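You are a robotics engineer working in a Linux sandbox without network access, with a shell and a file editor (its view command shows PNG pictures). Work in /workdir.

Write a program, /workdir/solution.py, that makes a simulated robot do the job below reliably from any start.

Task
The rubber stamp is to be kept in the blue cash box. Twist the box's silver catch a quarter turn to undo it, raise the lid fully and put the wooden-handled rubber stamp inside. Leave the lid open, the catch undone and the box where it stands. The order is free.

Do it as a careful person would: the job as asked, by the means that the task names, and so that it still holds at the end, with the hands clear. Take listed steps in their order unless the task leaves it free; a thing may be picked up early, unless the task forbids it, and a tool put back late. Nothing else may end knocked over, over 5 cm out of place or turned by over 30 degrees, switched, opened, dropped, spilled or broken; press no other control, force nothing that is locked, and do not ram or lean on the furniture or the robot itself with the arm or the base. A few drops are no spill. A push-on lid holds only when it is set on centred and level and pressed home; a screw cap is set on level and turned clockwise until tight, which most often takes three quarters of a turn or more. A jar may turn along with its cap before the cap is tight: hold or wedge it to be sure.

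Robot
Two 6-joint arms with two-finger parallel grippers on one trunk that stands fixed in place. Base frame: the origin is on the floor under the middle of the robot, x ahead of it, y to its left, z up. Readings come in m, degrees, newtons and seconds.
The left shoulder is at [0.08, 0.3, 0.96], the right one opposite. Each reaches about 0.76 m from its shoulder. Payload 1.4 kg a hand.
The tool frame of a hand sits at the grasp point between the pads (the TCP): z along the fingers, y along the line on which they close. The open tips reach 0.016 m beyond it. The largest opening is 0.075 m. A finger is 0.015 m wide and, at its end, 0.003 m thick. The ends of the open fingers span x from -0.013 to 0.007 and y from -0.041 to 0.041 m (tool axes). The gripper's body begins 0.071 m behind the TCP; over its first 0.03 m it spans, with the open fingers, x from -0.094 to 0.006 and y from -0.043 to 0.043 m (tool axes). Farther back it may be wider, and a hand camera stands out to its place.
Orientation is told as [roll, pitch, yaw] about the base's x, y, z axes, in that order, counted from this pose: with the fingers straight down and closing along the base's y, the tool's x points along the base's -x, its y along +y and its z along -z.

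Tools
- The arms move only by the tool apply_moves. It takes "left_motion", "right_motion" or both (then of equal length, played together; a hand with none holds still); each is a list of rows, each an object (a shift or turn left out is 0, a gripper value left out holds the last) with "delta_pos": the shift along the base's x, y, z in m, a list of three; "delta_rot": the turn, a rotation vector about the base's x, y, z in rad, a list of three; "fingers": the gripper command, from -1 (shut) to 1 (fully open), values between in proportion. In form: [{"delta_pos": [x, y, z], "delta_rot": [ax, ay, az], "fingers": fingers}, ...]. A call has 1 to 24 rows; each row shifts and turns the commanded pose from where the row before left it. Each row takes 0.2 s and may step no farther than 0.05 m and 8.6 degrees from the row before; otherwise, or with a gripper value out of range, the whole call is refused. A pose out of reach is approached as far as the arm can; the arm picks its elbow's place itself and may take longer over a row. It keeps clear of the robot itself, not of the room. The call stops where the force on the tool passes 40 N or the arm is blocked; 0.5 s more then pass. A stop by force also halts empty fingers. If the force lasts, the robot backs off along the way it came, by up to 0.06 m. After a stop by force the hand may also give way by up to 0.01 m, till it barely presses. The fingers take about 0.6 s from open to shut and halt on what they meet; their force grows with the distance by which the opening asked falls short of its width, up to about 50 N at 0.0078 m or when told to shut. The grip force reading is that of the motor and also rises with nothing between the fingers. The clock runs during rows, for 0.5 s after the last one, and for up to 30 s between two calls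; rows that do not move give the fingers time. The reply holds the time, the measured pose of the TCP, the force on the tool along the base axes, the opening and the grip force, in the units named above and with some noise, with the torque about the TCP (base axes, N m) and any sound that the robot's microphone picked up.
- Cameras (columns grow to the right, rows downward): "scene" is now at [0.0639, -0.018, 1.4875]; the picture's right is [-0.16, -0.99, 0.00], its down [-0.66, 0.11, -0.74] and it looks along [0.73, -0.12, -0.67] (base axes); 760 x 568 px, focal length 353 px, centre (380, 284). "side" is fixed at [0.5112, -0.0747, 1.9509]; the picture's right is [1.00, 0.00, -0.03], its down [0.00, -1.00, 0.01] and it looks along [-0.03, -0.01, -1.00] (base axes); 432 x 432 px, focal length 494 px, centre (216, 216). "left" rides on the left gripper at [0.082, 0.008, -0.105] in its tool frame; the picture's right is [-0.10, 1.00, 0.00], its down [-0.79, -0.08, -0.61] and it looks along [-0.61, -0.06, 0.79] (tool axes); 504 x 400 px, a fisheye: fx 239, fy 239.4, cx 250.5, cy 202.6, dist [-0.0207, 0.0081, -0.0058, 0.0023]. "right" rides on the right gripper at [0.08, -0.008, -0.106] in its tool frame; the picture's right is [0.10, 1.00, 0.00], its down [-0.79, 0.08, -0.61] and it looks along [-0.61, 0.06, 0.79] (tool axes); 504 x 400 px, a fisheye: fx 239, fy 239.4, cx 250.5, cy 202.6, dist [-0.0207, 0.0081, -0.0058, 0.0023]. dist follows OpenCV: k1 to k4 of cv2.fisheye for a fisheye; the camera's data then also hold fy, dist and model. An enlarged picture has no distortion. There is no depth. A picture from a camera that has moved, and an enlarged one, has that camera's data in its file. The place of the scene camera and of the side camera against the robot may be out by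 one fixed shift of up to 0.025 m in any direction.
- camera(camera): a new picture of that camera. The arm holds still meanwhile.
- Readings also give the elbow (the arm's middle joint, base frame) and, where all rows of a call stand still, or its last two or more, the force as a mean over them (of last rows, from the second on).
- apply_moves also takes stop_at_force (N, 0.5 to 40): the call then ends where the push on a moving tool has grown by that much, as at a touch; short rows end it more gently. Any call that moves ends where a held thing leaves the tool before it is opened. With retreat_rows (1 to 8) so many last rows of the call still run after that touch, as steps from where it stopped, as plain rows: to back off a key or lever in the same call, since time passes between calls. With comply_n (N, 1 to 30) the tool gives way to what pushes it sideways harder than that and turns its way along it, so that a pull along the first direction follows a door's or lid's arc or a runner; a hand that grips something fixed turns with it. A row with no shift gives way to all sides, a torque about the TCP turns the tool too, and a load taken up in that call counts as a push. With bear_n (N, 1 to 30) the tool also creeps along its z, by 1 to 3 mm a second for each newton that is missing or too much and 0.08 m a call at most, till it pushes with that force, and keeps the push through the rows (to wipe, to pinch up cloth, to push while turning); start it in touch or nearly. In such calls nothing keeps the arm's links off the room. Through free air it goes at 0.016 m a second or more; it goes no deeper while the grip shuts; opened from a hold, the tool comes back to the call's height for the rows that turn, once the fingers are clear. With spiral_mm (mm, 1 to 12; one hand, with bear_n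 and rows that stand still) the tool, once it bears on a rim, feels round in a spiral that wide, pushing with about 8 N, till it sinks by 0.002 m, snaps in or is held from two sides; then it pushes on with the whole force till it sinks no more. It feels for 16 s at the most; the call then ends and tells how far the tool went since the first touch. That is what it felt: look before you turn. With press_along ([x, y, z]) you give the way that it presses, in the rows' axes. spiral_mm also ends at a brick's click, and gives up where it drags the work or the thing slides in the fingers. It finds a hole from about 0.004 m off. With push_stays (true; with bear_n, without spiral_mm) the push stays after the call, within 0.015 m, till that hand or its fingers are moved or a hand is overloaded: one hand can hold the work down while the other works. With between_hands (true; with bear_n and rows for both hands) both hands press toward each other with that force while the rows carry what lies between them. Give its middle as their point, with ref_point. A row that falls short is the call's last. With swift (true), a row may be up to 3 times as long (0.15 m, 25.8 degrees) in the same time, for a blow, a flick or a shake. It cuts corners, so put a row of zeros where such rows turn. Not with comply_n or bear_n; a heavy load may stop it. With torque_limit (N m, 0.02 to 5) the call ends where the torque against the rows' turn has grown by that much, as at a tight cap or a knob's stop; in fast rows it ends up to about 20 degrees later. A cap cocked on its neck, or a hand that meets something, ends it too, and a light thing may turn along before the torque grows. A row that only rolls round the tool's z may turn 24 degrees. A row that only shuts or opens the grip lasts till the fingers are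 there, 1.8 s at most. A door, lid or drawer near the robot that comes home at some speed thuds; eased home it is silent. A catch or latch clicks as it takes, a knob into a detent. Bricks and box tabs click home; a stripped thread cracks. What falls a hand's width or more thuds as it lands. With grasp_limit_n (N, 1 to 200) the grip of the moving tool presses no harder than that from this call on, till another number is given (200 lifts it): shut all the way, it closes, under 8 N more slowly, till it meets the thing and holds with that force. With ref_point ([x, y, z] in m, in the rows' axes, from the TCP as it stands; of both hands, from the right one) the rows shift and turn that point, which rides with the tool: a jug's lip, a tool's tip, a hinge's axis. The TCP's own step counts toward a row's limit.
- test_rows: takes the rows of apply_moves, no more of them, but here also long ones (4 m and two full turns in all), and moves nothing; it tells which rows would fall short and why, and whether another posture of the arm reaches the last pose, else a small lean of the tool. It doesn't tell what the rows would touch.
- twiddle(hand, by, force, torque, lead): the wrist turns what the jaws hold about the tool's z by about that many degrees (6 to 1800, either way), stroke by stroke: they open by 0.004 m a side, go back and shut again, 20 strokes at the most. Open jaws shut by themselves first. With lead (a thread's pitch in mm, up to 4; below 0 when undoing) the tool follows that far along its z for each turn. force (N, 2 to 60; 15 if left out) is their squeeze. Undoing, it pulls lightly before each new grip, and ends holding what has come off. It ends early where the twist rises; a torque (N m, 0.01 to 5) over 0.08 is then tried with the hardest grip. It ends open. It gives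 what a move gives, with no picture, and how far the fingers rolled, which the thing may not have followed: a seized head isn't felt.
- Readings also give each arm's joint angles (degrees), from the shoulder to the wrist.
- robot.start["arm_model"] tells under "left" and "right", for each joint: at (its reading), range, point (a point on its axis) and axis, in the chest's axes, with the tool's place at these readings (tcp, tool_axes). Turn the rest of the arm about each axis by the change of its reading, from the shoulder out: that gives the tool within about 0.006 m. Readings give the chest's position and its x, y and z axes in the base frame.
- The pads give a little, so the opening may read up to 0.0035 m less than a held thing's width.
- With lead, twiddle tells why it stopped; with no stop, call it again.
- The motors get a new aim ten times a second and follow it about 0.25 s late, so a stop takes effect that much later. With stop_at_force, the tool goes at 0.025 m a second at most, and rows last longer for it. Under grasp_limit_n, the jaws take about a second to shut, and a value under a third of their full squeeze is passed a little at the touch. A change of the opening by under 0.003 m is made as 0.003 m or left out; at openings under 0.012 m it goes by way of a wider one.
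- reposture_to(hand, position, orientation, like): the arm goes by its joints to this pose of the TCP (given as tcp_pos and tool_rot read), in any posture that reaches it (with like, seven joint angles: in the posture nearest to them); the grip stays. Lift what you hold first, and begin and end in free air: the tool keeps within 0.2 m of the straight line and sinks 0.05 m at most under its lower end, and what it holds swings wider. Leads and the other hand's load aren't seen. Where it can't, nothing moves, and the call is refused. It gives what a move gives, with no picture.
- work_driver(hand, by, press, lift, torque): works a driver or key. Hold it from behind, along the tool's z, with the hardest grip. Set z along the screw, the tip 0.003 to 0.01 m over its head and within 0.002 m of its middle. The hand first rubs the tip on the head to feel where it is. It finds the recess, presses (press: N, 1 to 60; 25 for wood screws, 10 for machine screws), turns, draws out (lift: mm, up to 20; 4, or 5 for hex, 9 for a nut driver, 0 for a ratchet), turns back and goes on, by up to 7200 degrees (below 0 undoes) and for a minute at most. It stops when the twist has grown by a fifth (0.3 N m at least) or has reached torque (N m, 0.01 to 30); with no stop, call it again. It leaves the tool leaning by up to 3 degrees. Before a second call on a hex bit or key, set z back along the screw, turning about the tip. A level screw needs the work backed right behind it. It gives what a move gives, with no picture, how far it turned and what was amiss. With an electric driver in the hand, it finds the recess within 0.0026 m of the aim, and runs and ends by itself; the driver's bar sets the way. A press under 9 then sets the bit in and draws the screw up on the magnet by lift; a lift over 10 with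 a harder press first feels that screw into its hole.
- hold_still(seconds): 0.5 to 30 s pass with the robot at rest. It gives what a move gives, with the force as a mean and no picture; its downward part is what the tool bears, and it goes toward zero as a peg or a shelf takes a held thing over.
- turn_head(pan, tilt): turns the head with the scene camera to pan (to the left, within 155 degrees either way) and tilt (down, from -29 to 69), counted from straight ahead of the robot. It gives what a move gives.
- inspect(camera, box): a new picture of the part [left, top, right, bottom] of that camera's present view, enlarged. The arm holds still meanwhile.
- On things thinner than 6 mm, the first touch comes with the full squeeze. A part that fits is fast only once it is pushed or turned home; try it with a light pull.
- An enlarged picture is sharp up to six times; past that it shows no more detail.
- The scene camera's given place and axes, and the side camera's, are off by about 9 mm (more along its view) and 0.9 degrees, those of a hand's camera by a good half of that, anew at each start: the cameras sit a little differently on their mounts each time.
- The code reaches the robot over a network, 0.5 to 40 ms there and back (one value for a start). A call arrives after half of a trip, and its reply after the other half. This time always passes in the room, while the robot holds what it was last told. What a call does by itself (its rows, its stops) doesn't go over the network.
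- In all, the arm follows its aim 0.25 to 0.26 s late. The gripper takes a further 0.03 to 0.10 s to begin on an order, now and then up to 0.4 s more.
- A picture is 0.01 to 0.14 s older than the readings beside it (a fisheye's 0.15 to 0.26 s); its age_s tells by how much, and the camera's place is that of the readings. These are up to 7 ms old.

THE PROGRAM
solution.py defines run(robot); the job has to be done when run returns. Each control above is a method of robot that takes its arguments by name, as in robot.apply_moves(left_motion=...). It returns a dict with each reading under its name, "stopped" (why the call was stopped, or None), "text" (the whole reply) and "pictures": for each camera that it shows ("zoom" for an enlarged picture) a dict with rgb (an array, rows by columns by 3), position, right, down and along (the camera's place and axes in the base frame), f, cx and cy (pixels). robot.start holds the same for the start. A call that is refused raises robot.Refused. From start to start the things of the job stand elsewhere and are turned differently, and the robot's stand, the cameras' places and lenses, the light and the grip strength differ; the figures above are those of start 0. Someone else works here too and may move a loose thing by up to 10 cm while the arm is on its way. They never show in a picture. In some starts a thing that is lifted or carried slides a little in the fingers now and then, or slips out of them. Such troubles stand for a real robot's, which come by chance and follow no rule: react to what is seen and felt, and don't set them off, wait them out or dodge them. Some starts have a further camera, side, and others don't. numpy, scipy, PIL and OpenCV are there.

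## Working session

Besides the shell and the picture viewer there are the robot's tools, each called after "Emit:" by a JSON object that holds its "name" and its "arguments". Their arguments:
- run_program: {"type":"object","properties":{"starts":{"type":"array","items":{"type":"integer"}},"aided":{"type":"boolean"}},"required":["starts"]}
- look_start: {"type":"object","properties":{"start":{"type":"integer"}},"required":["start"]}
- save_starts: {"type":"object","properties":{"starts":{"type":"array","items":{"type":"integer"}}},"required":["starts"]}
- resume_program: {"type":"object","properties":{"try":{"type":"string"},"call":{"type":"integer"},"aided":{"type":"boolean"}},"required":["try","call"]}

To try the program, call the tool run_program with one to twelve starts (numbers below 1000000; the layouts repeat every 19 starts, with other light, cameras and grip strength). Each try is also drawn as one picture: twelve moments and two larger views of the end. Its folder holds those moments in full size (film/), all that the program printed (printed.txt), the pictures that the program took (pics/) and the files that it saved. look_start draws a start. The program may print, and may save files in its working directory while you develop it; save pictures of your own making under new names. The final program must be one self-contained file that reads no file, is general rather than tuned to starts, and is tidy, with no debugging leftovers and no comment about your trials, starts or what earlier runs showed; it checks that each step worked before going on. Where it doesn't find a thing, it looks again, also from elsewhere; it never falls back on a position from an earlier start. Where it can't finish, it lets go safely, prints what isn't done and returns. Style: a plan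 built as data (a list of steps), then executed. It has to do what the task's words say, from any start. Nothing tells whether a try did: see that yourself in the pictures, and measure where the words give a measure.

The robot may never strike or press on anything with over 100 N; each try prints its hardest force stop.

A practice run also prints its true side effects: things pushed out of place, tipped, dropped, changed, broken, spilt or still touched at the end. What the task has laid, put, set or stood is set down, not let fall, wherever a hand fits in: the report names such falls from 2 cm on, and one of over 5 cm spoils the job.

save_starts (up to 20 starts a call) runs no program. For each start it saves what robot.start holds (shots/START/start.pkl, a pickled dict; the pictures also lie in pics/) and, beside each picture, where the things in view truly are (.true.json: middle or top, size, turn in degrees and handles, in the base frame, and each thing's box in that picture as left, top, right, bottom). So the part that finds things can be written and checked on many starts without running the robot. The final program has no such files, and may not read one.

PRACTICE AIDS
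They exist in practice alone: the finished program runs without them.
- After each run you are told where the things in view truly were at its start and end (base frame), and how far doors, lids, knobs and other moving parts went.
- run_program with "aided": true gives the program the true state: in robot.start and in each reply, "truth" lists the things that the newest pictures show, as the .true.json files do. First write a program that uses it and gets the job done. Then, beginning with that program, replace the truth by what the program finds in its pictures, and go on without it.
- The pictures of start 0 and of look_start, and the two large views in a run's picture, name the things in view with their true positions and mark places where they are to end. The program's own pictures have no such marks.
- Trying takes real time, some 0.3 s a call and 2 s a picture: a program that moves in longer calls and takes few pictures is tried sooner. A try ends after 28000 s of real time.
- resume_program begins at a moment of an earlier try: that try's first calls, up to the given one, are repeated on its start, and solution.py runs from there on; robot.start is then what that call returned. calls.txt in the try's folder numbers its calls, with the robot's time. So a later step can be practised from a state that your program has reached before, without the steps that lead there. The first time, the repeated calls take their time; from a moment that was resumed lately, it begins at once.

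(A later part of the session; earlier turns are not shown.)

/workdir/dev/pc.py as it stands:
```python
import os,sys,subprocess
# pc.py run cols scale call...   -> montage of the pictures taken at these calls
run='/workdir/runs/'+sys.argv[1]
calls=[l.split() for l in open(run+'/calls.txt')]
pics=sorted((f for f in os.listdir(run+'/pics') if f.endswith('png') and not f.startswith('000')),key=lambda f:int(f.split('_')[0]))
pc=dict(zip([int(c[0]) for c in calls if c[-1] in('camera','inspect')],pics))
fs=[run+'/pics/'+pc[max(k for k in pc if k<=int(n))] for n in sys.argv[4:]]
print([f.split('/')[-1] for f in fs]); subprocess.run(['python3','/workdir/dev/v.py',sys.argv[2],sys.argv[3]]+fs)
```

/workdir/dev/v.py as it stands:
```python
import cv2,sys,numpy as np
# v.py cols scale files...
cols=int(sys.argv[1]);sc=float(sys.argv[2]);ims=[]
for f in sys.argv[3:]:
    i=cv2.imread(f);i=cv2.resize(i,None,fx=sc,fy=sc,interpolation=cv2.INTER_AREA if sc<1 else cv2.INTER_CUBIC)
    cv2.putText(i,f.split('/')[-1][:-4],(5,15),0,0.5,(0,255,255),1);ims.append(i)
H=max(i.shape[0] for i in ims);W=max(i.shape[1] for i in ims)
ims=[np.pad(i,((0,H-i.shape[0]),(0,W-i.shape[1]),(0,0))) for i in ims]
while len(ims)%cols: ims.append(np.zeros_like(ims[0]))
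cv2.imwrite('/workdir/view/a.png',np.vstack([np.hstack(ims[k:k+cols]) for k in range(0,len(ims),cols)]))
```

View /workdir/runs/039_start861635/film.png

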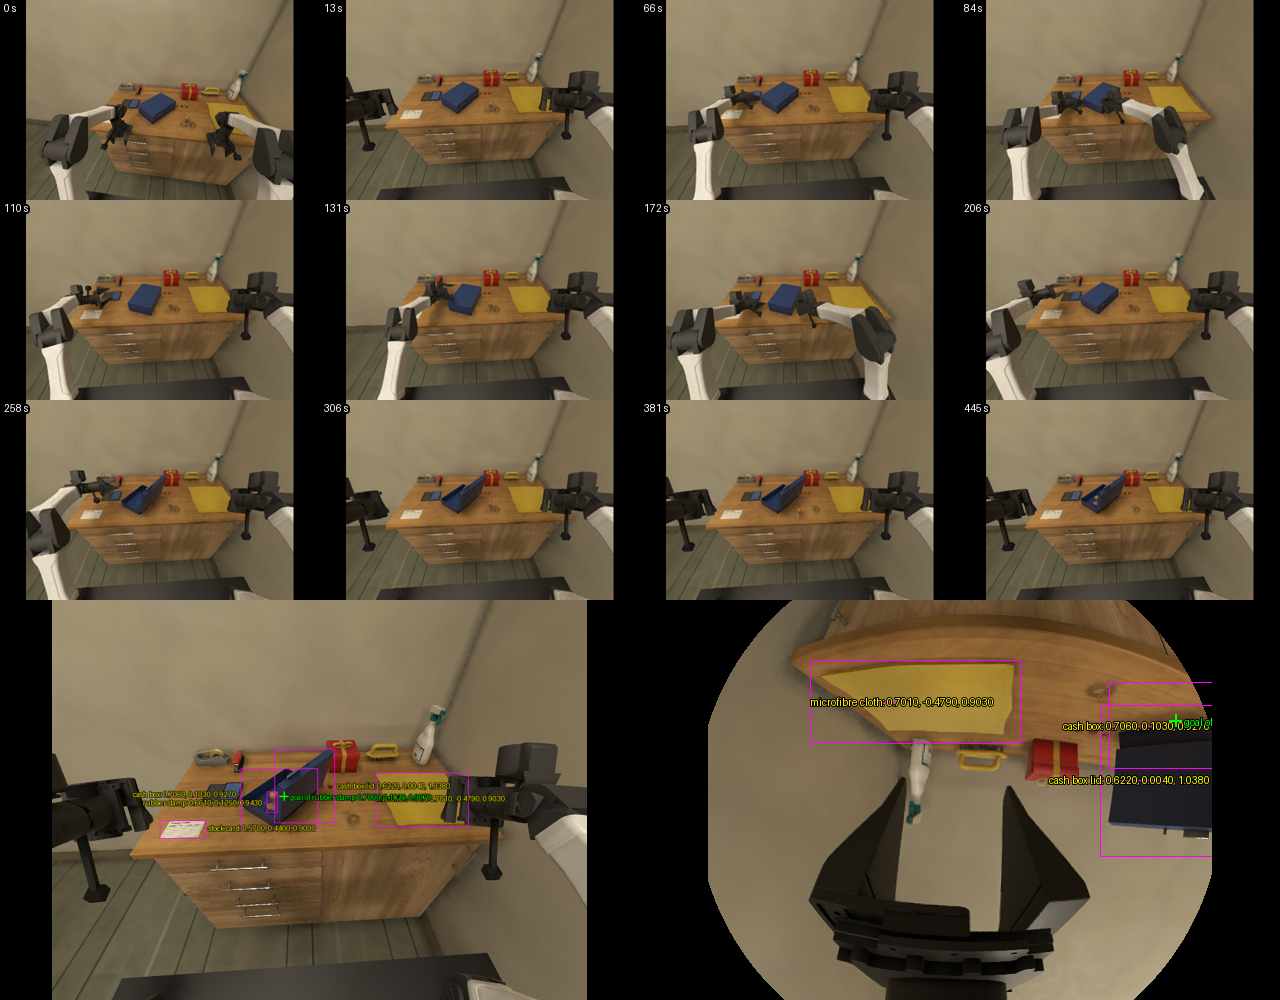

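View /workdir/runs/039_start923193/film.png

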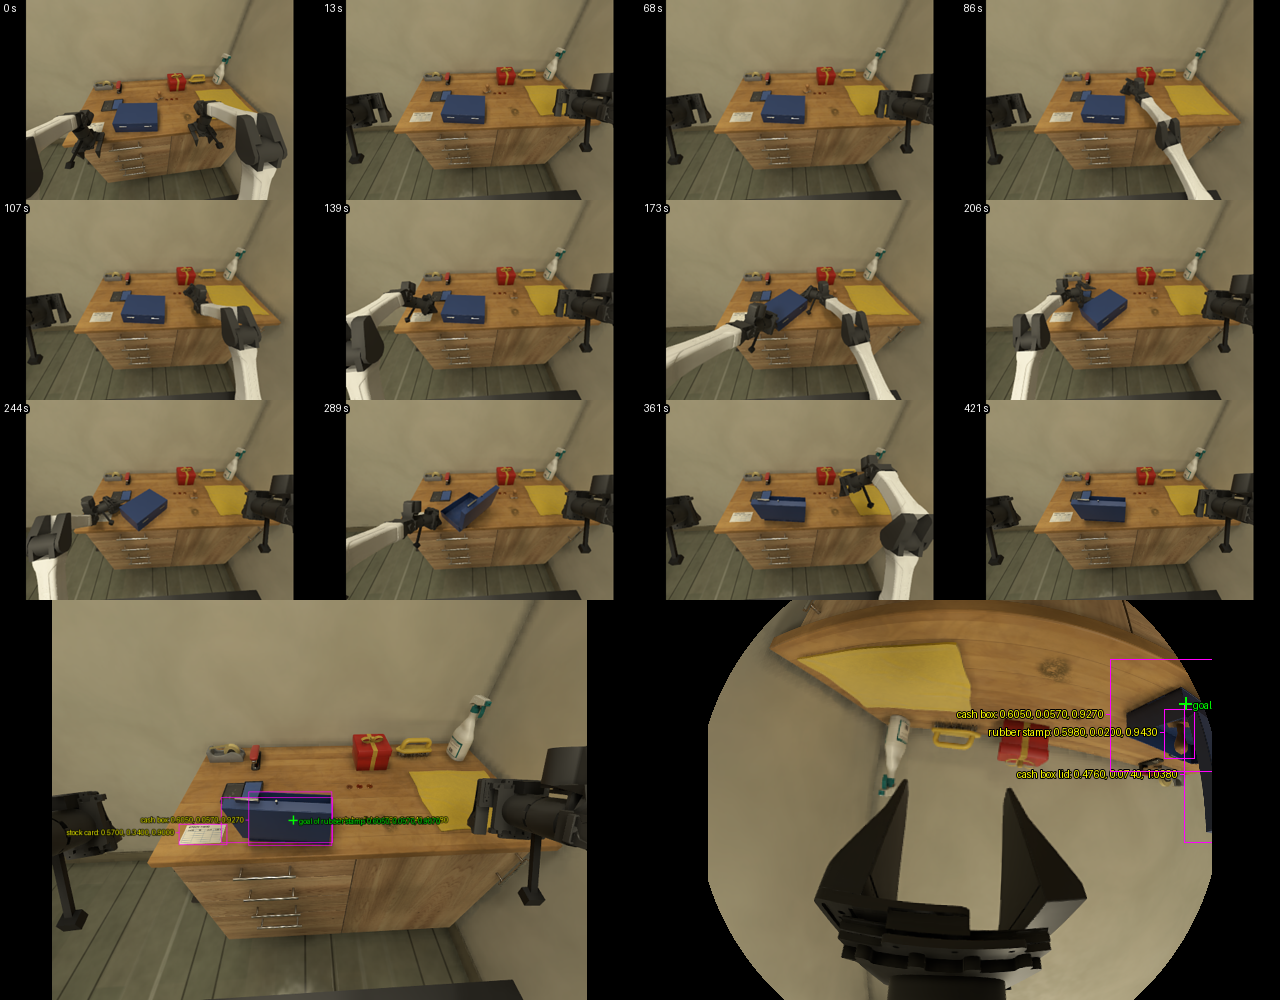

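```bash
cd /workdir/runs; awk '{printf "%s:%s:%s  ", $1,$2,$4} END{print ""}' 039_start861635/calls.txt | fold -w 200 | tail -22; echo; awk '{printf "%s:%s:%s  ", $1,$2,$4} END{print ""}' 039_start923193/calls.txt | fold -w 200 | head -40; grep -n "is not where it was seen" -B25 -A8 ../src/f_job.py | head -120
```

```text
126.6:apply_moves  73:128.9:apply_moves  74:129.9:apply_moves  75:130.6:apply_moves  76:131.6:apply_moves  77:132.6:apply_moves  78:136.9:apply_moves  79:140.2:apply_moves  80:141.2:hold_still  81:141
.2:camera  82:141.5:inspect  83:153.7:apply_moves  84:154.8:apply_moves  85:158.7:apply_moves  86:159.8:hold_still  87:159.8:camera  88:162.8:apply_moves  89:163.9:hold_still  90:163.9:camera  91:164.
8:apply_moves  92:168.1:apply_moves  93:169.1:hold_still  94:169.1:camera  95:171.4:apply_moves  96:172.4:hold_still  97:172.5:camera  98:173.8:apply_moves  99:174.5:apply_moves  100:175.2:apply_moves
  101:176.8:apply_moves  102:177.7:apply_moves  103:181.6:apply_moves  104:185.8:apply_moves  105:187.1:apply_moves  106:190.1:apply_moves  107:195.1:apply_moves  108:199.1:apply_moves  109:199.1:insp
ect  110:201.1:apply_moves  111:206.2:apply_moves  112:207.2:hold_still  113:207.3:camera  114:210.8:apply_moves  115:211.8:hold_still  116:211.8:camera  117:213.7:apply_moves  118:214.4:apply_moves  
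119:215.1:apply_moves  120:216.1:hold_still  121:216.2:camera  122:217.4:apply_moves  123:218.2:apply_moves  124:219.0:apply_moves  125:220.1:apply_moves  126:220.8:apply_moves  127:222.8:apply_moves 
 128:226.1:apply_moves  129:229.7:apply_moves  130:232.7:apply_moves  131:235.6:apply_moves  132:238.6:apply_moves  133:241.5:apply_moves  134:242.4:apply_moves  135:244.8:apply_moves  136:247.7:apply
_moves  137:247.8:inspect  138:254.4:apply_moves  139:258.1:apply_moves  140:259.1:hold_still  141:259.1:camera  142:261.6:apply_moves  143:262.6:hold_still  144:262.6:camera  145:263.5:apply_moves  1
46:269.1:apply_moves  147:270.1:hold_still  148:270.2:camera  149:273.9:apply_moves  150:274.9:hold_still  151:274.9:camera  152:276.8:apply_moves  153:277.6:apply_moves  154:278.5:apply_moves  155:28
0.0:apply_moves  156:281.0:apply_moves  157:284.3:apply_moves  158:285.5:apply_moves  159:288.8:apply_moves  160:293.4:apply_moves  161:299.2:apply_moves  162:301.5:apply_moves  163:301.6:inspect  164
:302.9:inspect  165:305.8:apply_moves  166:308.6:apply_moves  167:309.6:hold_still  168:309.6:camera  169:312.3:apply_moves  170:313.0:apply_moves  171:314.1:hold_still  172:314.1:camera  173:315.8:ap
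ply_moves  174:316.6:apply_moves  175:317.5:apply_moves  176:319.8:apply_moves  177:320.9:hold_still  178:322.8:apply_moves  179:323.8:hold_still  180:323.8:camera  181:327.6:apply_moves  182:328.3:ap
ply_moves  183:329.1:apply_moves  184:330.1:hold_still  185:330.1:camera  186:331.4:apply_moves  187:332.4:apply_moves  188:333.1:apply_moves  189:334.6:apply_moves  190:335.6:apply_moves  191:337.7:a
pply_moves  192:340.6:apply_moves  193:341.6:hold_still  194:341.7:camera  195:345.1:apply_moves  196:346.2:apply_moves  197:349.8:apply_moves  198:350.8:hold_still  199:350.8:camera  200:351.8:apply_
moves  201:356.4:apply_moves  202:357.4:hold_still  203:357.4:camera  204:360.9:apply_moves  205:361.7:apply_moves  206:362.4:apply_moves  207:363.2:apply_moves  208:364.2:hold_still  209:364.2:camera
  210:365.9:apply_moves  211:366.7:apply_moves  212:367.4:apply_moves  213:368.4:apply_moves  214:370.5:apply_moves  215:371.5:hold_still  216:374.3:apply_moves  217:375.3:hold_still  218:376.4:apply_
moves  219:381.0:apply_moves  220:381.7:reposture_to  221:381.7:inspect  222:382.1:inspect  223:384.2:inspect  224:385.8:apply_moves  225:389.5:apply_moves  226:390.5:hold_still  227:390.5:camera  228
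:391.4:apply_moves  229:396.4:apply_moves  230:397.4:hold_still  231:397.5:camera  232:400.4:apply_moves  233:401.1:apply_moves  234:402.2:hold_still  235:402.2:camera  236:404.0:apply_moves  237:404.
7:apply_moves  238:405.4:apply_moves  239:406.6:apply_moves  240:407.3:apply_moves  241:408.0:apply_moves  242:410.2:apply_moves  243:411.2:hold_still  244:413.3:apply_moves  245:414.4:hold_still  246
:414.4:camera  247:420.5:apply_moves  248:421.8:apply_moves  249:422.8:hold_still  250:422.9:camera  251:423.7:apply_moves  252:424.4:apply_moves  253:425.5:hold_still  254:425.5:camera  255:429.6:app
ly_moves  256:430.5:apply_moves  257:431.3:apply_moves  258:433.0:apply_moves  259:434.1:apply_moves  260:436.6:apply_moves  261:439.9:apply_moves  262:440.9:hold_still  263:440.9:camera  264:444.7:ap
ply_moves  265:444.7:inspect  

1:1.4:apply_moves  2:2.1:apply_moves  3:4.2:apply_moves  4:5.3:hold_still  5:5.3:inspect  6:6.0:apply_moves  7:8.1:apply_moves  8:9.2:hold_still  9:9.2:inspect  10:10.5:apply_moves  11:11.2:reposture_
to  12:12.0:reposture_to  13:13.1:turn_head  14:13.1:camera  15:13.1:inspect  16:13.4:inspect  17:14.7:apply_moves  18:15.7:hold_still  19:15.8:camera  20:17.1:apply_moves  21:18.4:apply_moves  22:19.
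4:hold_still  23:19.4:camera  24:20.8:apply_moves  25:20.8:inspect  26:20.8:inspect  27:23.7:inspect  28:53.8:inspect  29:68.3:apply_moves  30:72.8:apply_moves  31:73.9:hold_still  32:73.9:camera  33:
77.6:apply_moves  34:78.3:apply_moves  35:79.0:apply_moves  36:80.0:hold_still  37:80.1:camera  38:83.0:apply_moves  39:83.8:apply_moves  40:86.3:apply_moves  41:88.8:apply_moves  42:89.8:hold_still  
43:94.8:apply_moves  44:95.8:hold_still  45:95.8:camera  46:99.0:apply_moves  47:99.7:apply_moves  48:100.5:apply_moves  49:101.5:hold_still  50:101.5:camera  51:102.6:apply_moves  52:103.4:apply_move
s  53:104.3:apply_moves  54:105.0:apply_moves  55:106.5:apply_moves  56:107.5:apply_moves  57:110.2:apply_moves  58:114.1:apply_moves  59:115.1:hold_still  60:115.2:camera  61:132.3:apply_moves  62:13
3.8:apply_moves  63:137.0:apply_moves  64:138.0:hold_still  65:138.0:camera  66:139.3:apply_moves  67:140.3:hold_still  68:140.3:camera  69:141.7:apply_moves  70:146.8:apply_moves  71:147.8:hold_still
  72:147.8:camera  73:150.5:apply_moves  74:151.5:hold_still  75:151.5:camera  76:152.8:apply_moves  77:153.6:apply_moves  78:154.7:apply_moves  79:155.4:apply_moves  80:158.6:apply_moves  81:161.4:ap
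ply_moves  82:164.2:apply_moves  83:167.0:apply_moves  84:169.7:apply_moves  85:173.1:apply_moves  86:174.5:apply_moves  87:177.4:apply_moves  88:180.0:apply_moves  89:185.4:apply_moves  90:186.7:appl
y_moves  91:186.7:inspect  92:189.8:apply_moves  93:195.3:apply_moves  94:196.3:hold_still  95:196.3:camera  96:196.6:inspect  97:200.2:apply_moves  98:201.2:hold_still  99:201.2:camera  100:203.2:app
ly_moves  101:205.6:apply_moves  102:206.4:apply_moves  103:207.1:apply_moves  104:208.1:hold_still  105:208.1:camera  106:209.0:apply_moves  107:209.7:apply_moves  108:210.8:apply_moves  109:211.7:ap
ply_moves  110:212.7:apply_moves  111:213.6:apply_moves  112:214.5:apply_moves  113:215.4:apply_moves  114:218.4:apply_moves  115:219.1:apply_moves  116:220.0:apply_moves  117:221.2:apply_moves  118:2
22.3:apply_moves  119:226.9:apply_moves  120:230.5:apply_moves  121:231.5:hold_still  122:231.5:camera  123:231.7:inspect  124:234.1:apply_moves  125:237.5:apply_moves  126:238.5:hold_still  127:238.5
:camera  128:241.2:apply_moves  129:242.2:hold_still  130:242.2:camera  131:243.6:apply_moves  132:244.4:apply_moves  133:245.2:apply_moves  134:246.2:hold_still  135:246.2:camera  136:247.4:apply_mov
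es  137:248.2:apply_moves  138:249.1:apply_moves  139:250.0:apply_moves  140:252.2:apply_moves  141:255.5:apply_moves  142:259.2:apply_moves  143:262.1:apply_moves  144:265.1:apply_moves  145:268.0:ap
ply_moves  146:270.9:apply_moves  147:272.3:apply_moves  148:274.6:apply_moves  149:277.8:apply_moves  150:277.8:inspect  151:282.9:apply_moves  152:285.4:apply_moves  153:286.4:hold_still  154:286.4:
camera  155:288.4:apply_moves  156:289.4:hold_still  157:289.4:camera  158:290.2:apply_moves  159:294.6:apply_moves  160:295.6:hold_still  161:295.6:camera  162:299.4:apply_moves  163:300.4:hold_still
  164:300.4:camera  165:300.5:inspect  166:302.0:apply_moves  167:304.5:apply_moves  168:305.2:apply_moves  169:306.2:apply_moves  170:310.8:apply_moves  171:314.1:apply_moves  172:317.1:apply_moves  
173:320.3:apply_moves  174:323.9:apply_moves  175:325.0:apply_moves  176:326.3:apply_moves  177:330.1:apply_moves  178:334.5:apply_moves  179:334.5:inspect  180:336.9:apply_moves  181:340.6:apply_move
s  182:341.6:hold_still  183:341.6:camera  184:345.4:apply_moves  185:345.4:inspect  186:347.5:apply_moves  187:350.8:apply_moves  188:351.8:hold_still  189:351.8:camera  190:355.3:apply_moves  191:35
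5.3:inspect  192:357.4:apply_moves  193:360.8:apply_moves  194:361.8:hold_still  195:361.8:camera  196:365.2:apply_moves  197:365.2:inspect  198:367.1:apply_moves  199:370.2:apply_moves  200:371.2:hol
d_still  201:371.2:camera  202:372.1:apply_moves  203:375.2:apply_moves  204:376.2:hold_still  205:376.2:camera  206:378.9:apply_moves  207:379.7:apply_moves  208:380.4:apply_moves  209:381.4:hold_sti
ll  210:381.4:camera  211:383.1:apply_moves  212:383.9:apply_moves  213:384.6:apply_moves  214:385.9:apply_moves  215:386.6:apply_moves  216:388.8:apply_moves  217:389.8:hold_still  218:392.5:apply_mo
ves  219:393.5:hold_still  220:393.5:camera  221:398.1:apply_moves  222:399.1:hold_still  223:399.1:camera  224:400.0:apply_moves  225:400.9:apply_moves  226:401.9:hold_still  227:401.9:camera  228:40
6.6:apply_moves  229:407.6:apply_moves  230:408.3:apply_moves  231:409.1:apply_moves  232:409.8:apply_moves  233:411.4:apply_moves  234:412.3:apply_moves  235:414.6:apply_moves  236:416.5:apply_moves 
 237:417.5:hold_still  238:417.5:camera  239:420.8:apply_moves  240:420.8:inspect  
150-        return True
151-
152-    def tell_front(self, view, camera):
153-        """Adds a picture's evidence on which of the long faces has the catch."""
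154-        M = inv(camera) @ self.box
155-        self.front_votes += silver_votes(view, M) - silver_votes(view, M @ stand(0, 0, 180))
156-        if self.front_votes < 0:
157-            self.front_votes *= -1
158-            self.belief.move('box', self.box @ stand(0, 0, 180))
159-
160-    def see_box(self, arm, view=None):
161-        self.belief.fade(arm.hand + ' play', 0.92)
162-        self.belief.loosen('box', [0.5 * MM, 0.5 * MM, 0.1])
163-        view = view or arm.view()
164-        return self.belief.see_box(view, arm.camera, self.lid) and self.belief.see_box(view, arm.camera, self.lid)
165-
166-    def survey_box(self, arm, near, points=surface(SHUT_BOX, 0.09), merit=lambda eyes: 0):
167-        """Fixes the hand's place against the box, from close to the joint angles near but not where it has failed."""
168-        def fresh_merit(eyes):
169-            return merit(eyes) + sum(ramp(np.linalg.norm(eyes - eye, axis=1), 0.02, 0.09) for eye in self.poor_eyes)
170-
171-        self.go(arm, viewpoint(arm, near, apply(self.box, points), self.obstacles(arm), fresh_merit))
172-        view = arm.view()
173-        if not self.see_box(arm, view):
174-            self.poor_eyes.append(arm.camera()[:3, 3])
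175:            raise Trouble('the box is not where it was seen')
176-        self.box_touched = False
177-        return view
178-
179-    def box_has_moved(self, arm):
180-        """Takes a close look at the box. Where that fails, the head tells whether it has gone, and where to."""
181-        view = arm.view()
182-        if arm is self.holder:
183-            view.hide(apply(arm.eye @ self.held, STAMP_POINTS), 8)
--
237-            for _, turn, place in sorted(doubtful, key=lambda candidate: candidate[0]):
238-                yield turn, place
239-
240-        for turn, place in candidates():
241-            if turn == 0 or slides_both_ways(self.arms, start, place, around):
242-                return place
243-        raise Hopeless('it is out of reach, however the box is turned')
244-
245-    def box_is_at(self, place, within=0.008):
246-        return np.linalg.norm(apply(self.box, corners(TRAY)) - apply(place, corners(TRAY)), axis=1).max() < within
247-
248-    def swivel(self, goal):
249-        """Slides the box to a goal between the tips of both hands."""
250-        plans = plan_swivel(self.arms, self.box, goal, self.lid, self.around())
251-        if min(plan.score for plan in plans) < -8:
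252-            raise Trouble('the hands cannot get at both sides of the box')
253-        before, from_home, loaded = self.box, inv(self.home) @ goal, self.stamp_is_inside()
254-        self.park()
255-        for plan in plans:
256-            plan.arm.grip(0)
257-            self.survey_box(plan.arm, ik(plan.arm, plan.path(self.box, goal, 0, 0.03)))
258-            self.go(plan.arm, ik(plan.arm, plan.path(self.box, goal, 0, 0.03)))
259-            self.recheck_box(plan.arm)
260-        box, goal = self.box, self.home @ from_home
261-        if np.linalg.norm((box - before)[:3, 3]) > 0.03:
262:            raise Trouble('the box is not where it was seen')
263-        aim = goal @ stand(0, 0, np.clip(np.degrees(lag_behind(plans, box, goal)), -10, 10))
264-
265-        def squeeze(shares, firm, push=0, off=0):
266-            normals = [between(box, aim, shares)[:, :3, :3] @ plan.normal for plan in plans]
267-            drive({plan.arm: plan.arm.leads(plan.path(box, aim, shares, off), push / 2 - firm * SQUEEZE * normal)
268-                   for plan, normal in zip(plans, normals)}, 1.5)
269-
270-        def standoff(plan, share):
--
546-                return
547-        raise Hopeless('the stamp is not to be seen')
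548-
549-    def fit_stamp(self, arm, stamp, shift, turn, swing=0):
550-        """The stamp's pose in the hand's camera, close to a guess; it may have swung about the line of the pads."""
551-        camera = arm.camera()
552-        finder = self.stamp_finder(arm.view(), camera, apply(stamp, KNOB))
553-        M = inv(camera) @ stamp
554-        knob = apply(M, KNOB)
555-        side = unit(np.cross(knob, Y))
556-        axes = np.array([side, np.cross(unit(knob), side), unit(knob)])
557-
558-        def place(P):
559-            tilt = rot(camera[0, :3], P[..., 4]) @ rot(camera[1, :3], P[..., 5])
560-            R = rot(arm.eye[:3, 1], P[..., 6]) @ rot(camera[2, :3], P[..., 3]) @ tilt
561-            return pose(p=P[..., :3] @ axes) @ turn_about(knob, R) @ M
562-
563-        P, score = finder.fit(place, np.r_[shift, shift, 0.6 * shift, turn, 5, 5, swing], 2500)
564-        return place(P) if matches(score, stamp) else None
565-
566-    def see_stamp(self, arm, shift):
567-        """Fixes the resting stamp's place against the hand. Its known height settles the depth."""
568-        M = self.fit_stamp(arm, self.stamp, shift, 25)
569-        if M is None:
570-            self.stamp, self.misled = None, True
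571:            raise Trouble('the stamp is not where it was seen')
572-        ray = unit(arm.camera()[:3, :3] @ apply(M, KNOB))
573-        noise = np.hypot(MM, 5 * MM * ray[2])
574-        self.belief.take_in(lambda mean: apply(arm.camera(mean) @ M, KNOB)[2:], self.knob[2:], noise)
575-        seen = arm.camera() @ M
576-        shift = apply(seen, KNOB) - self.knob
577-        shift -= ray * shift[2] * ray[2] / (ray[2] ** 2 + 0.04)
578-        turn = turn_about(self.knob, rot(Z, yaw_of(seen @ inv(self.stamp))))
579-        self.stamp = pose(p=shift * [1, 1, 0]) @ turn @ self.stamp
580-
581-    def survey_stamp(self, arm, near):
582-        self.look_at(arm, near, apply(self.stamp, STAMP_POINTS), not upright(self.stamp))
583-        self.see_stamp(arm, 0.035)
584-
585-    # ------------------------------------------------------------ moving the stamp
586-
587-    @staticmethod
588-    def has_stamp(arm):
589-        arm.settle()
590-        return 0.011 < arm.opening < 0.037
591-
592-    def check_grip(self, swing=12):
593-        """Makes sure that the stamp is still held, and sees how."""
594-        arm = self.holder
595-        if not self.has_stamp(arm):
```

```bash
cd /workdir; python3 dev/pc.py 039_start861635 4 0.62 151 163 164 168 172 180 185 194 199 203 209 221 222 223 227 231
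```

```text
['179_right.png', '192_zoom.png', '193_zoom.png', '198_right.png', '202_right.png', '211_right.png', '216_right.png', '226_right.png', '231_left.png', '235_left.png', '242_left.png', '255_zoom.png', '256_zoom.png', '257_zoom.png', '261_left.png', '265_left.png']
```

View /workdir/view/a.png

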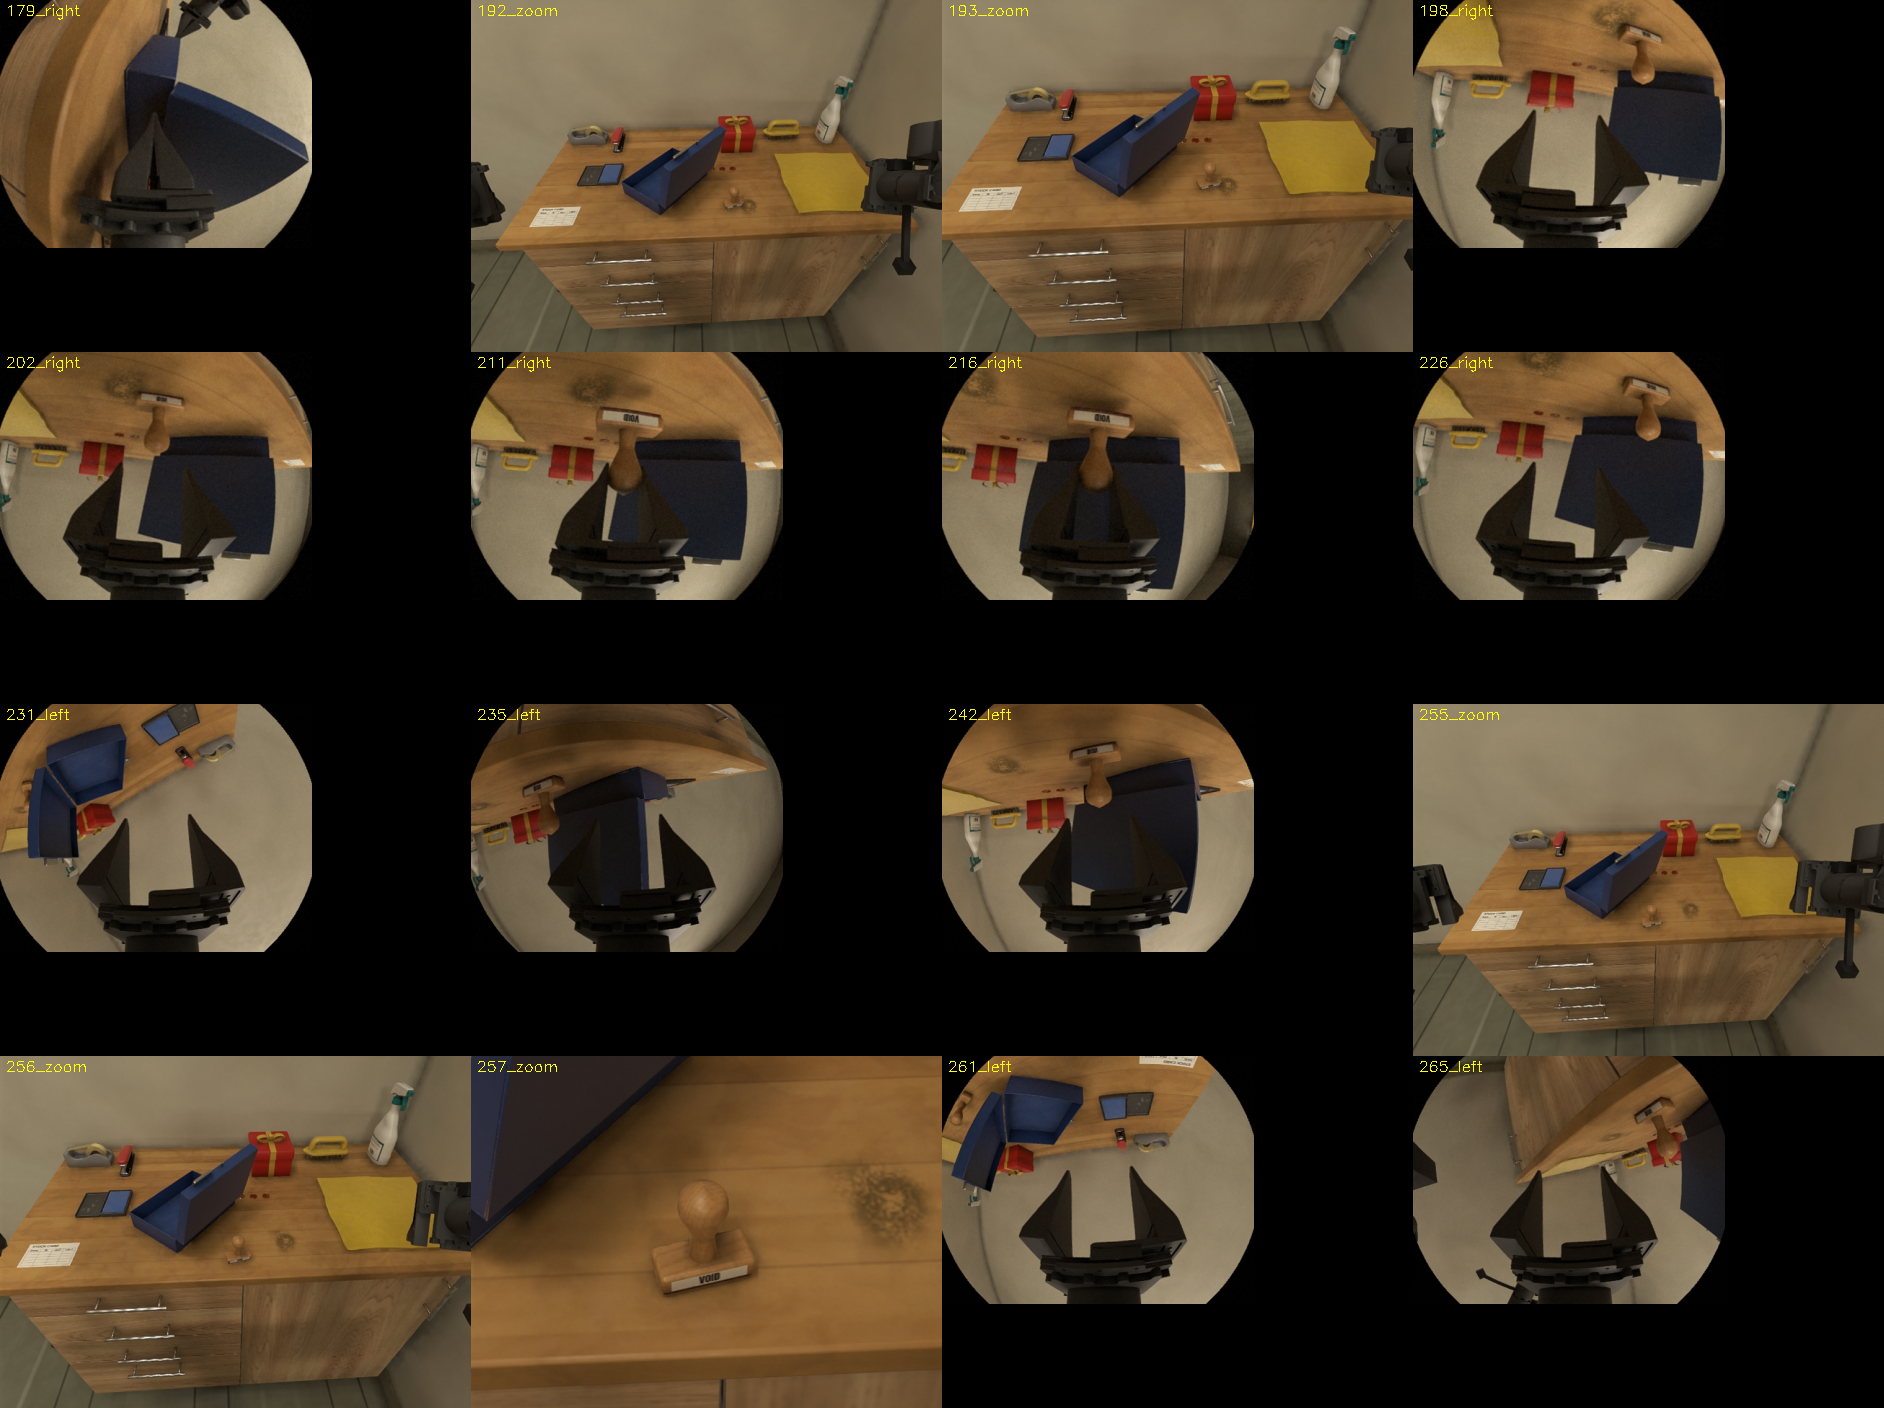

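```bash
cd /workdir; python3 dev/pc.py 039_start923193 3 0.9 179 183 185 189 195 201; cat src/g_run.py; sed -n 1,150p src/f_job.py
```

```text
['209_zoom.png', '214_right.png', '216_zoom.png', '220_right.png', '227_right.png', '233_right.png']


# ---------------------------------------------------------------- the plan

Step = namedtuple('Step', 'name act done tries needs')


def build_plan():
    """Each step has a check of its own, and is tried till that passes, once the checks that it needs have passed."""
    box_found, stamp_found = (lambda job: job.box_found), (lambda job: job.stamp is not None)
    return [
        Step('raise the hands and check their cameras', Job.raise_hands, Job.hands_ready, 2, []),
        Step('find the cash box', Job.find_box, box_found, 2, []),
        Step('measure where it stands', Job.measure_box, lambda job: job.box_measured, 2, [box_found]),
        Step('find the stamp', Job.find_stamp, stamp_found, 1, [box_found]),
        Step('clear the way', Job.clear_the_way, lambda job: job.way_is_clear, 5, [box_found]),
        Step('undo the catch', Job.undo_catch, Job.catch_is_undone, 6, [box_found]),
        Step('raise the lid', Job.raise_lid, Job.lid_is_up, 5, [Job.catch_is_undone]),
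        Step('leave the box where it stood', Job.put_box_back, Job.box_is_back, 4, [box_found]),
        Step('put the stamp inside', Job.put_stamp_inside, Job.stamp_is_inside, 10, [Job.lid_is_up]),
    ]


def attempt(job, act):
    """Returns the trouble that an act has run into, if any. A picture that cannot be worked out is one too."""
    try:
        act(job)
    except (Trouble, job.robot.Refused, ValueError, IndexError, cv2.error) as trouble:
        print('Trouble:', trouble)
        return trouble


def carry_out(job, step):
    for _ in range(step.tries):
        if step.done(job) or not all(need(job) for need in step.needs):
            return
        trouble = attempt(job, step.act)
        if trouble is not None:
            attempt(job, Job.recover)
        if isinstance(trouble, Hopeless):
            return


def run(robot):
    job, plan = Job(robot), build_plan()
    for _ in range(2):
        for step in plan:
            carry_out(job, step)
        attempt(job, Job.recover)
        undone = [step.name for step in plan[5:] if not step.done(job)]
        if not undone:
            print('Done: the catch is undone, the lid is up and the stamp is in the box.')
            return
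    print('Not done:', '; '.join(undone))


# ---------------------------------------------------------------- the job

READY = np.array([0, 0, 85, 35, 0, 0.])
PARKED = {'left': np.array([12, -22, 102, 45, 0, 0.]), 'right': np.array([-12, -22, 102, 45, 0, 0.])}
WORKTOP, AROUND_BOX = corners(block(420, 900, -480, 400, 900, 960)), corners(block(-125, 125, -135, 135, 0, 80))
AROUND_STAMP, AROUND_KNOB = corners(block(-60, 60, -60, 60, -30, 50)), block(-22, 22, -22, 22, -63, 15)
SWIVELS = (0, 15, -15, 20, -20, 25, -25, 30, -30, 40, -40, 50, -50, 60, -60)


def matches(score, stamp):
    """Whether a fit is good enough; the outline of a lying stamp is blurred by its shadow."""
    return score > (0.48 if upright(stamp) else 0.37)


class Job:
    """The robot and what it knows of the box and the stamp."""

    def __init__(self, robot):
        self.robot, self.belief = robot, Belief()
        self.arms = self.left, self.right = [Arm(robot, hand, self.belief) for hand in SHOULDER]
        self.head = View(robot.start['pictures']['scene'])
        self.hands_up = self.box_found = self.box_measured = self.box_touched = self.home_marked = False
        self.catch, self.lid, self.front_votes = None, 0, 0
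        self.catch_turn = self.stamp = self.holder = self.held = self.taken_at = None
        self.way_is_clear = self.misled = False
        self.edge, self.poor_eyes = front_edge(self.head, self.head.pose), []

    @property
    def box(self):
        return self.belief.place('box')

    @property
    def home(self):
        """Where the box is to stay."""
        return self.belief.place('home' if self.home_marked else 'box')

    @property
    def furniture(self):
        return furniture(self.edge)

    # ------------------------------------------------------------ getting about

    def around(self, stamp=True, clutter=True):
        return self.furniture + clutter * CLUTTER + (stamp and self.stamp is not None) * stamp_parts(self.stamp)

    def obstacles(self, arm, clutter=True):
        other = [part for other in self.arms if other is not arm for part in arm_bounds(other, other.q)]
        return self.around(clutter=clutter) + other + (hollow_box(self.box, self.lid) if self.box_found else [])

    def go(self, arm, goal, clutter=True):
        arm.travel(route(arm, arm.q, goal, arm.opening, self.obstacles(arm, clutter)))

    def park(self, but=None):
        self.let_go()
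        for arm in self.arms:
            if arm is not but:
                if np.abs(arm.q - PARKED[arm.hand]).max() > 8:
                    self.go(arm, PARKED[arm.hand])
                arm.anchor()

    def take_arm(self, arm, opening):
        self.park(but=arm)
        arm.grip(opening)
        return arm

    def raise_hands(self):
        if not self.hands_up:
            drive({arm: [ik(arm, pose(p=0.11 * Z) @ arm.tool)] for arm in self.arms})
            self.hands_up = True
        for change in ([0, 0, 0, 0, 0, 0], [0, -10, 10, -10, 15, 0], [0, -10, 10, 0, -15, 25]):
            for arm in self.arms:
                if not arm.calibrated:
                    arm.grip(FULL_OPENING)
                    drive({arm: [READY + change]})
                    arm.calibrate()
        drive({arm: [PARKED[arm.hand]] for arm in self.arms})
        self.park()
        self.turn_head(-3, 43)

    def hands_ready(self):
        return all(arm.calibrated for arm in self.arms)

    def turn_head(self, pan, tilt):
        self.robot.turn_head(pan=pan, tilt=tilt)
        self.head = take_picture(self.robot, 'scene')
        self.belief.loosen('head', HEAD / 4)

    def head_camera(self, mean=None):
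        return twist(self.belief.part('head', mean), self.head.pose[:3, 3]) @ self.head.pose

    def head_view(self, points):
        """An enlarged picture of the points from the head, with the arms marked as hiding what is behind them."""
        to_camera = inv(self.head_camera())
        view = take_picture(self.robot, 'scene', self.head.frame(apply(to_camera, points)))
        for arm in self.arms:
            centres, radii = arm_balls(arm, arm.q, arm.opening)
            centres = apply(to_camera, centres)
            radii = (radii + 0.015) * view.focal[0] / np.maximum(centres[:, 2], 0.1)
            for pixel, radius in zip(view.project(centres), radii):
                cv2.circle(view.hidden, np.clip(pixel, -4000, 4000).astype(int), int(radius), 1, -1)
        return view

    def head_turns(self):
        """Lets the caller look, and look again with the head turned to either side."""
        self.park()
        yield
        for pan, tilt in ((-25, 45), (20, 45), (-3, 43)):
            self.park()
            self.turn_head(pan, tilt)
            yield

    # ------------------------------------------------------------ seeing the box

    def find_box(self):
        for _ in self.head_turns():
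            if self.spot_box():
                return
        raise Trouble('the blue cash box is not to be seen')

    def worktop_view(self):
        """A picture of the worktop from the head; it takes in a raised lid once the catch has been worked on."""
        return self.head_view(WORKTOP + [0, 0, 0.18 * (self.catch is not None)] * (WORKTOP > 0.95))

    def spot_box(self):
        """Finds the box, its front and the angle of its lid from the head."""
        view, camera, before = self.worktop_view(), self.head_camera(), self.box
        cover = blue_cover(view, camera)
        if self.box_found:
            lids = (0,) if self.catch is None else (0, LID_OPEN)
            fits = [search(cover, [*self.belief.part('box'), lid], [0.12, 0.12, 60, 0], 400, 40, 8) for lid in lids]
            P = max(fits, key=lambda fit: fit[1])[0]
        else:
            blue = blur(ramp(view.blue, -0.25, 0.15) * (1 - view.hidden), 0.05 * view.focal[0])
            ray = camera[:3, :3] @ view.rays(np.unravel_index(np.argmax(blue), blue.shape)[::-1])
            middle = camera[:3, 3] + ray * (TABLE_Z + 0.06 - camera[2, 3]) / ray[2]
            P = search(cover, [*middle[:2], 0, 0], [0.08, 0.08, 100, 0], 250, 40, 6)[0]
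        self.belief.move('box', stand(*P[:3], TABLE_Z), [0.015, 0.015, 3])
        if not all(self.belief.see_box(view, self.head_camera, P[3]) for _ in range(2)):
            self.belief.move('box', before)
            return False
        if not self.box_found:
            view = self.head_view(apply(self.box, AROUND_BOX))
            self.belief.see_box(view, self.head_camera, 0)
            self.tell_front(view, self.head_camera())
        elif self.home_marked and not self.box_touched and np.linalg.norm((self.box - before)[:3, 3]) > 0.025:
            self.belief.move('home', self.box @ inv(before) @ self.home)
        self.box_found, self.box_touched, self.lid = True, False, P[3]
        return True
```

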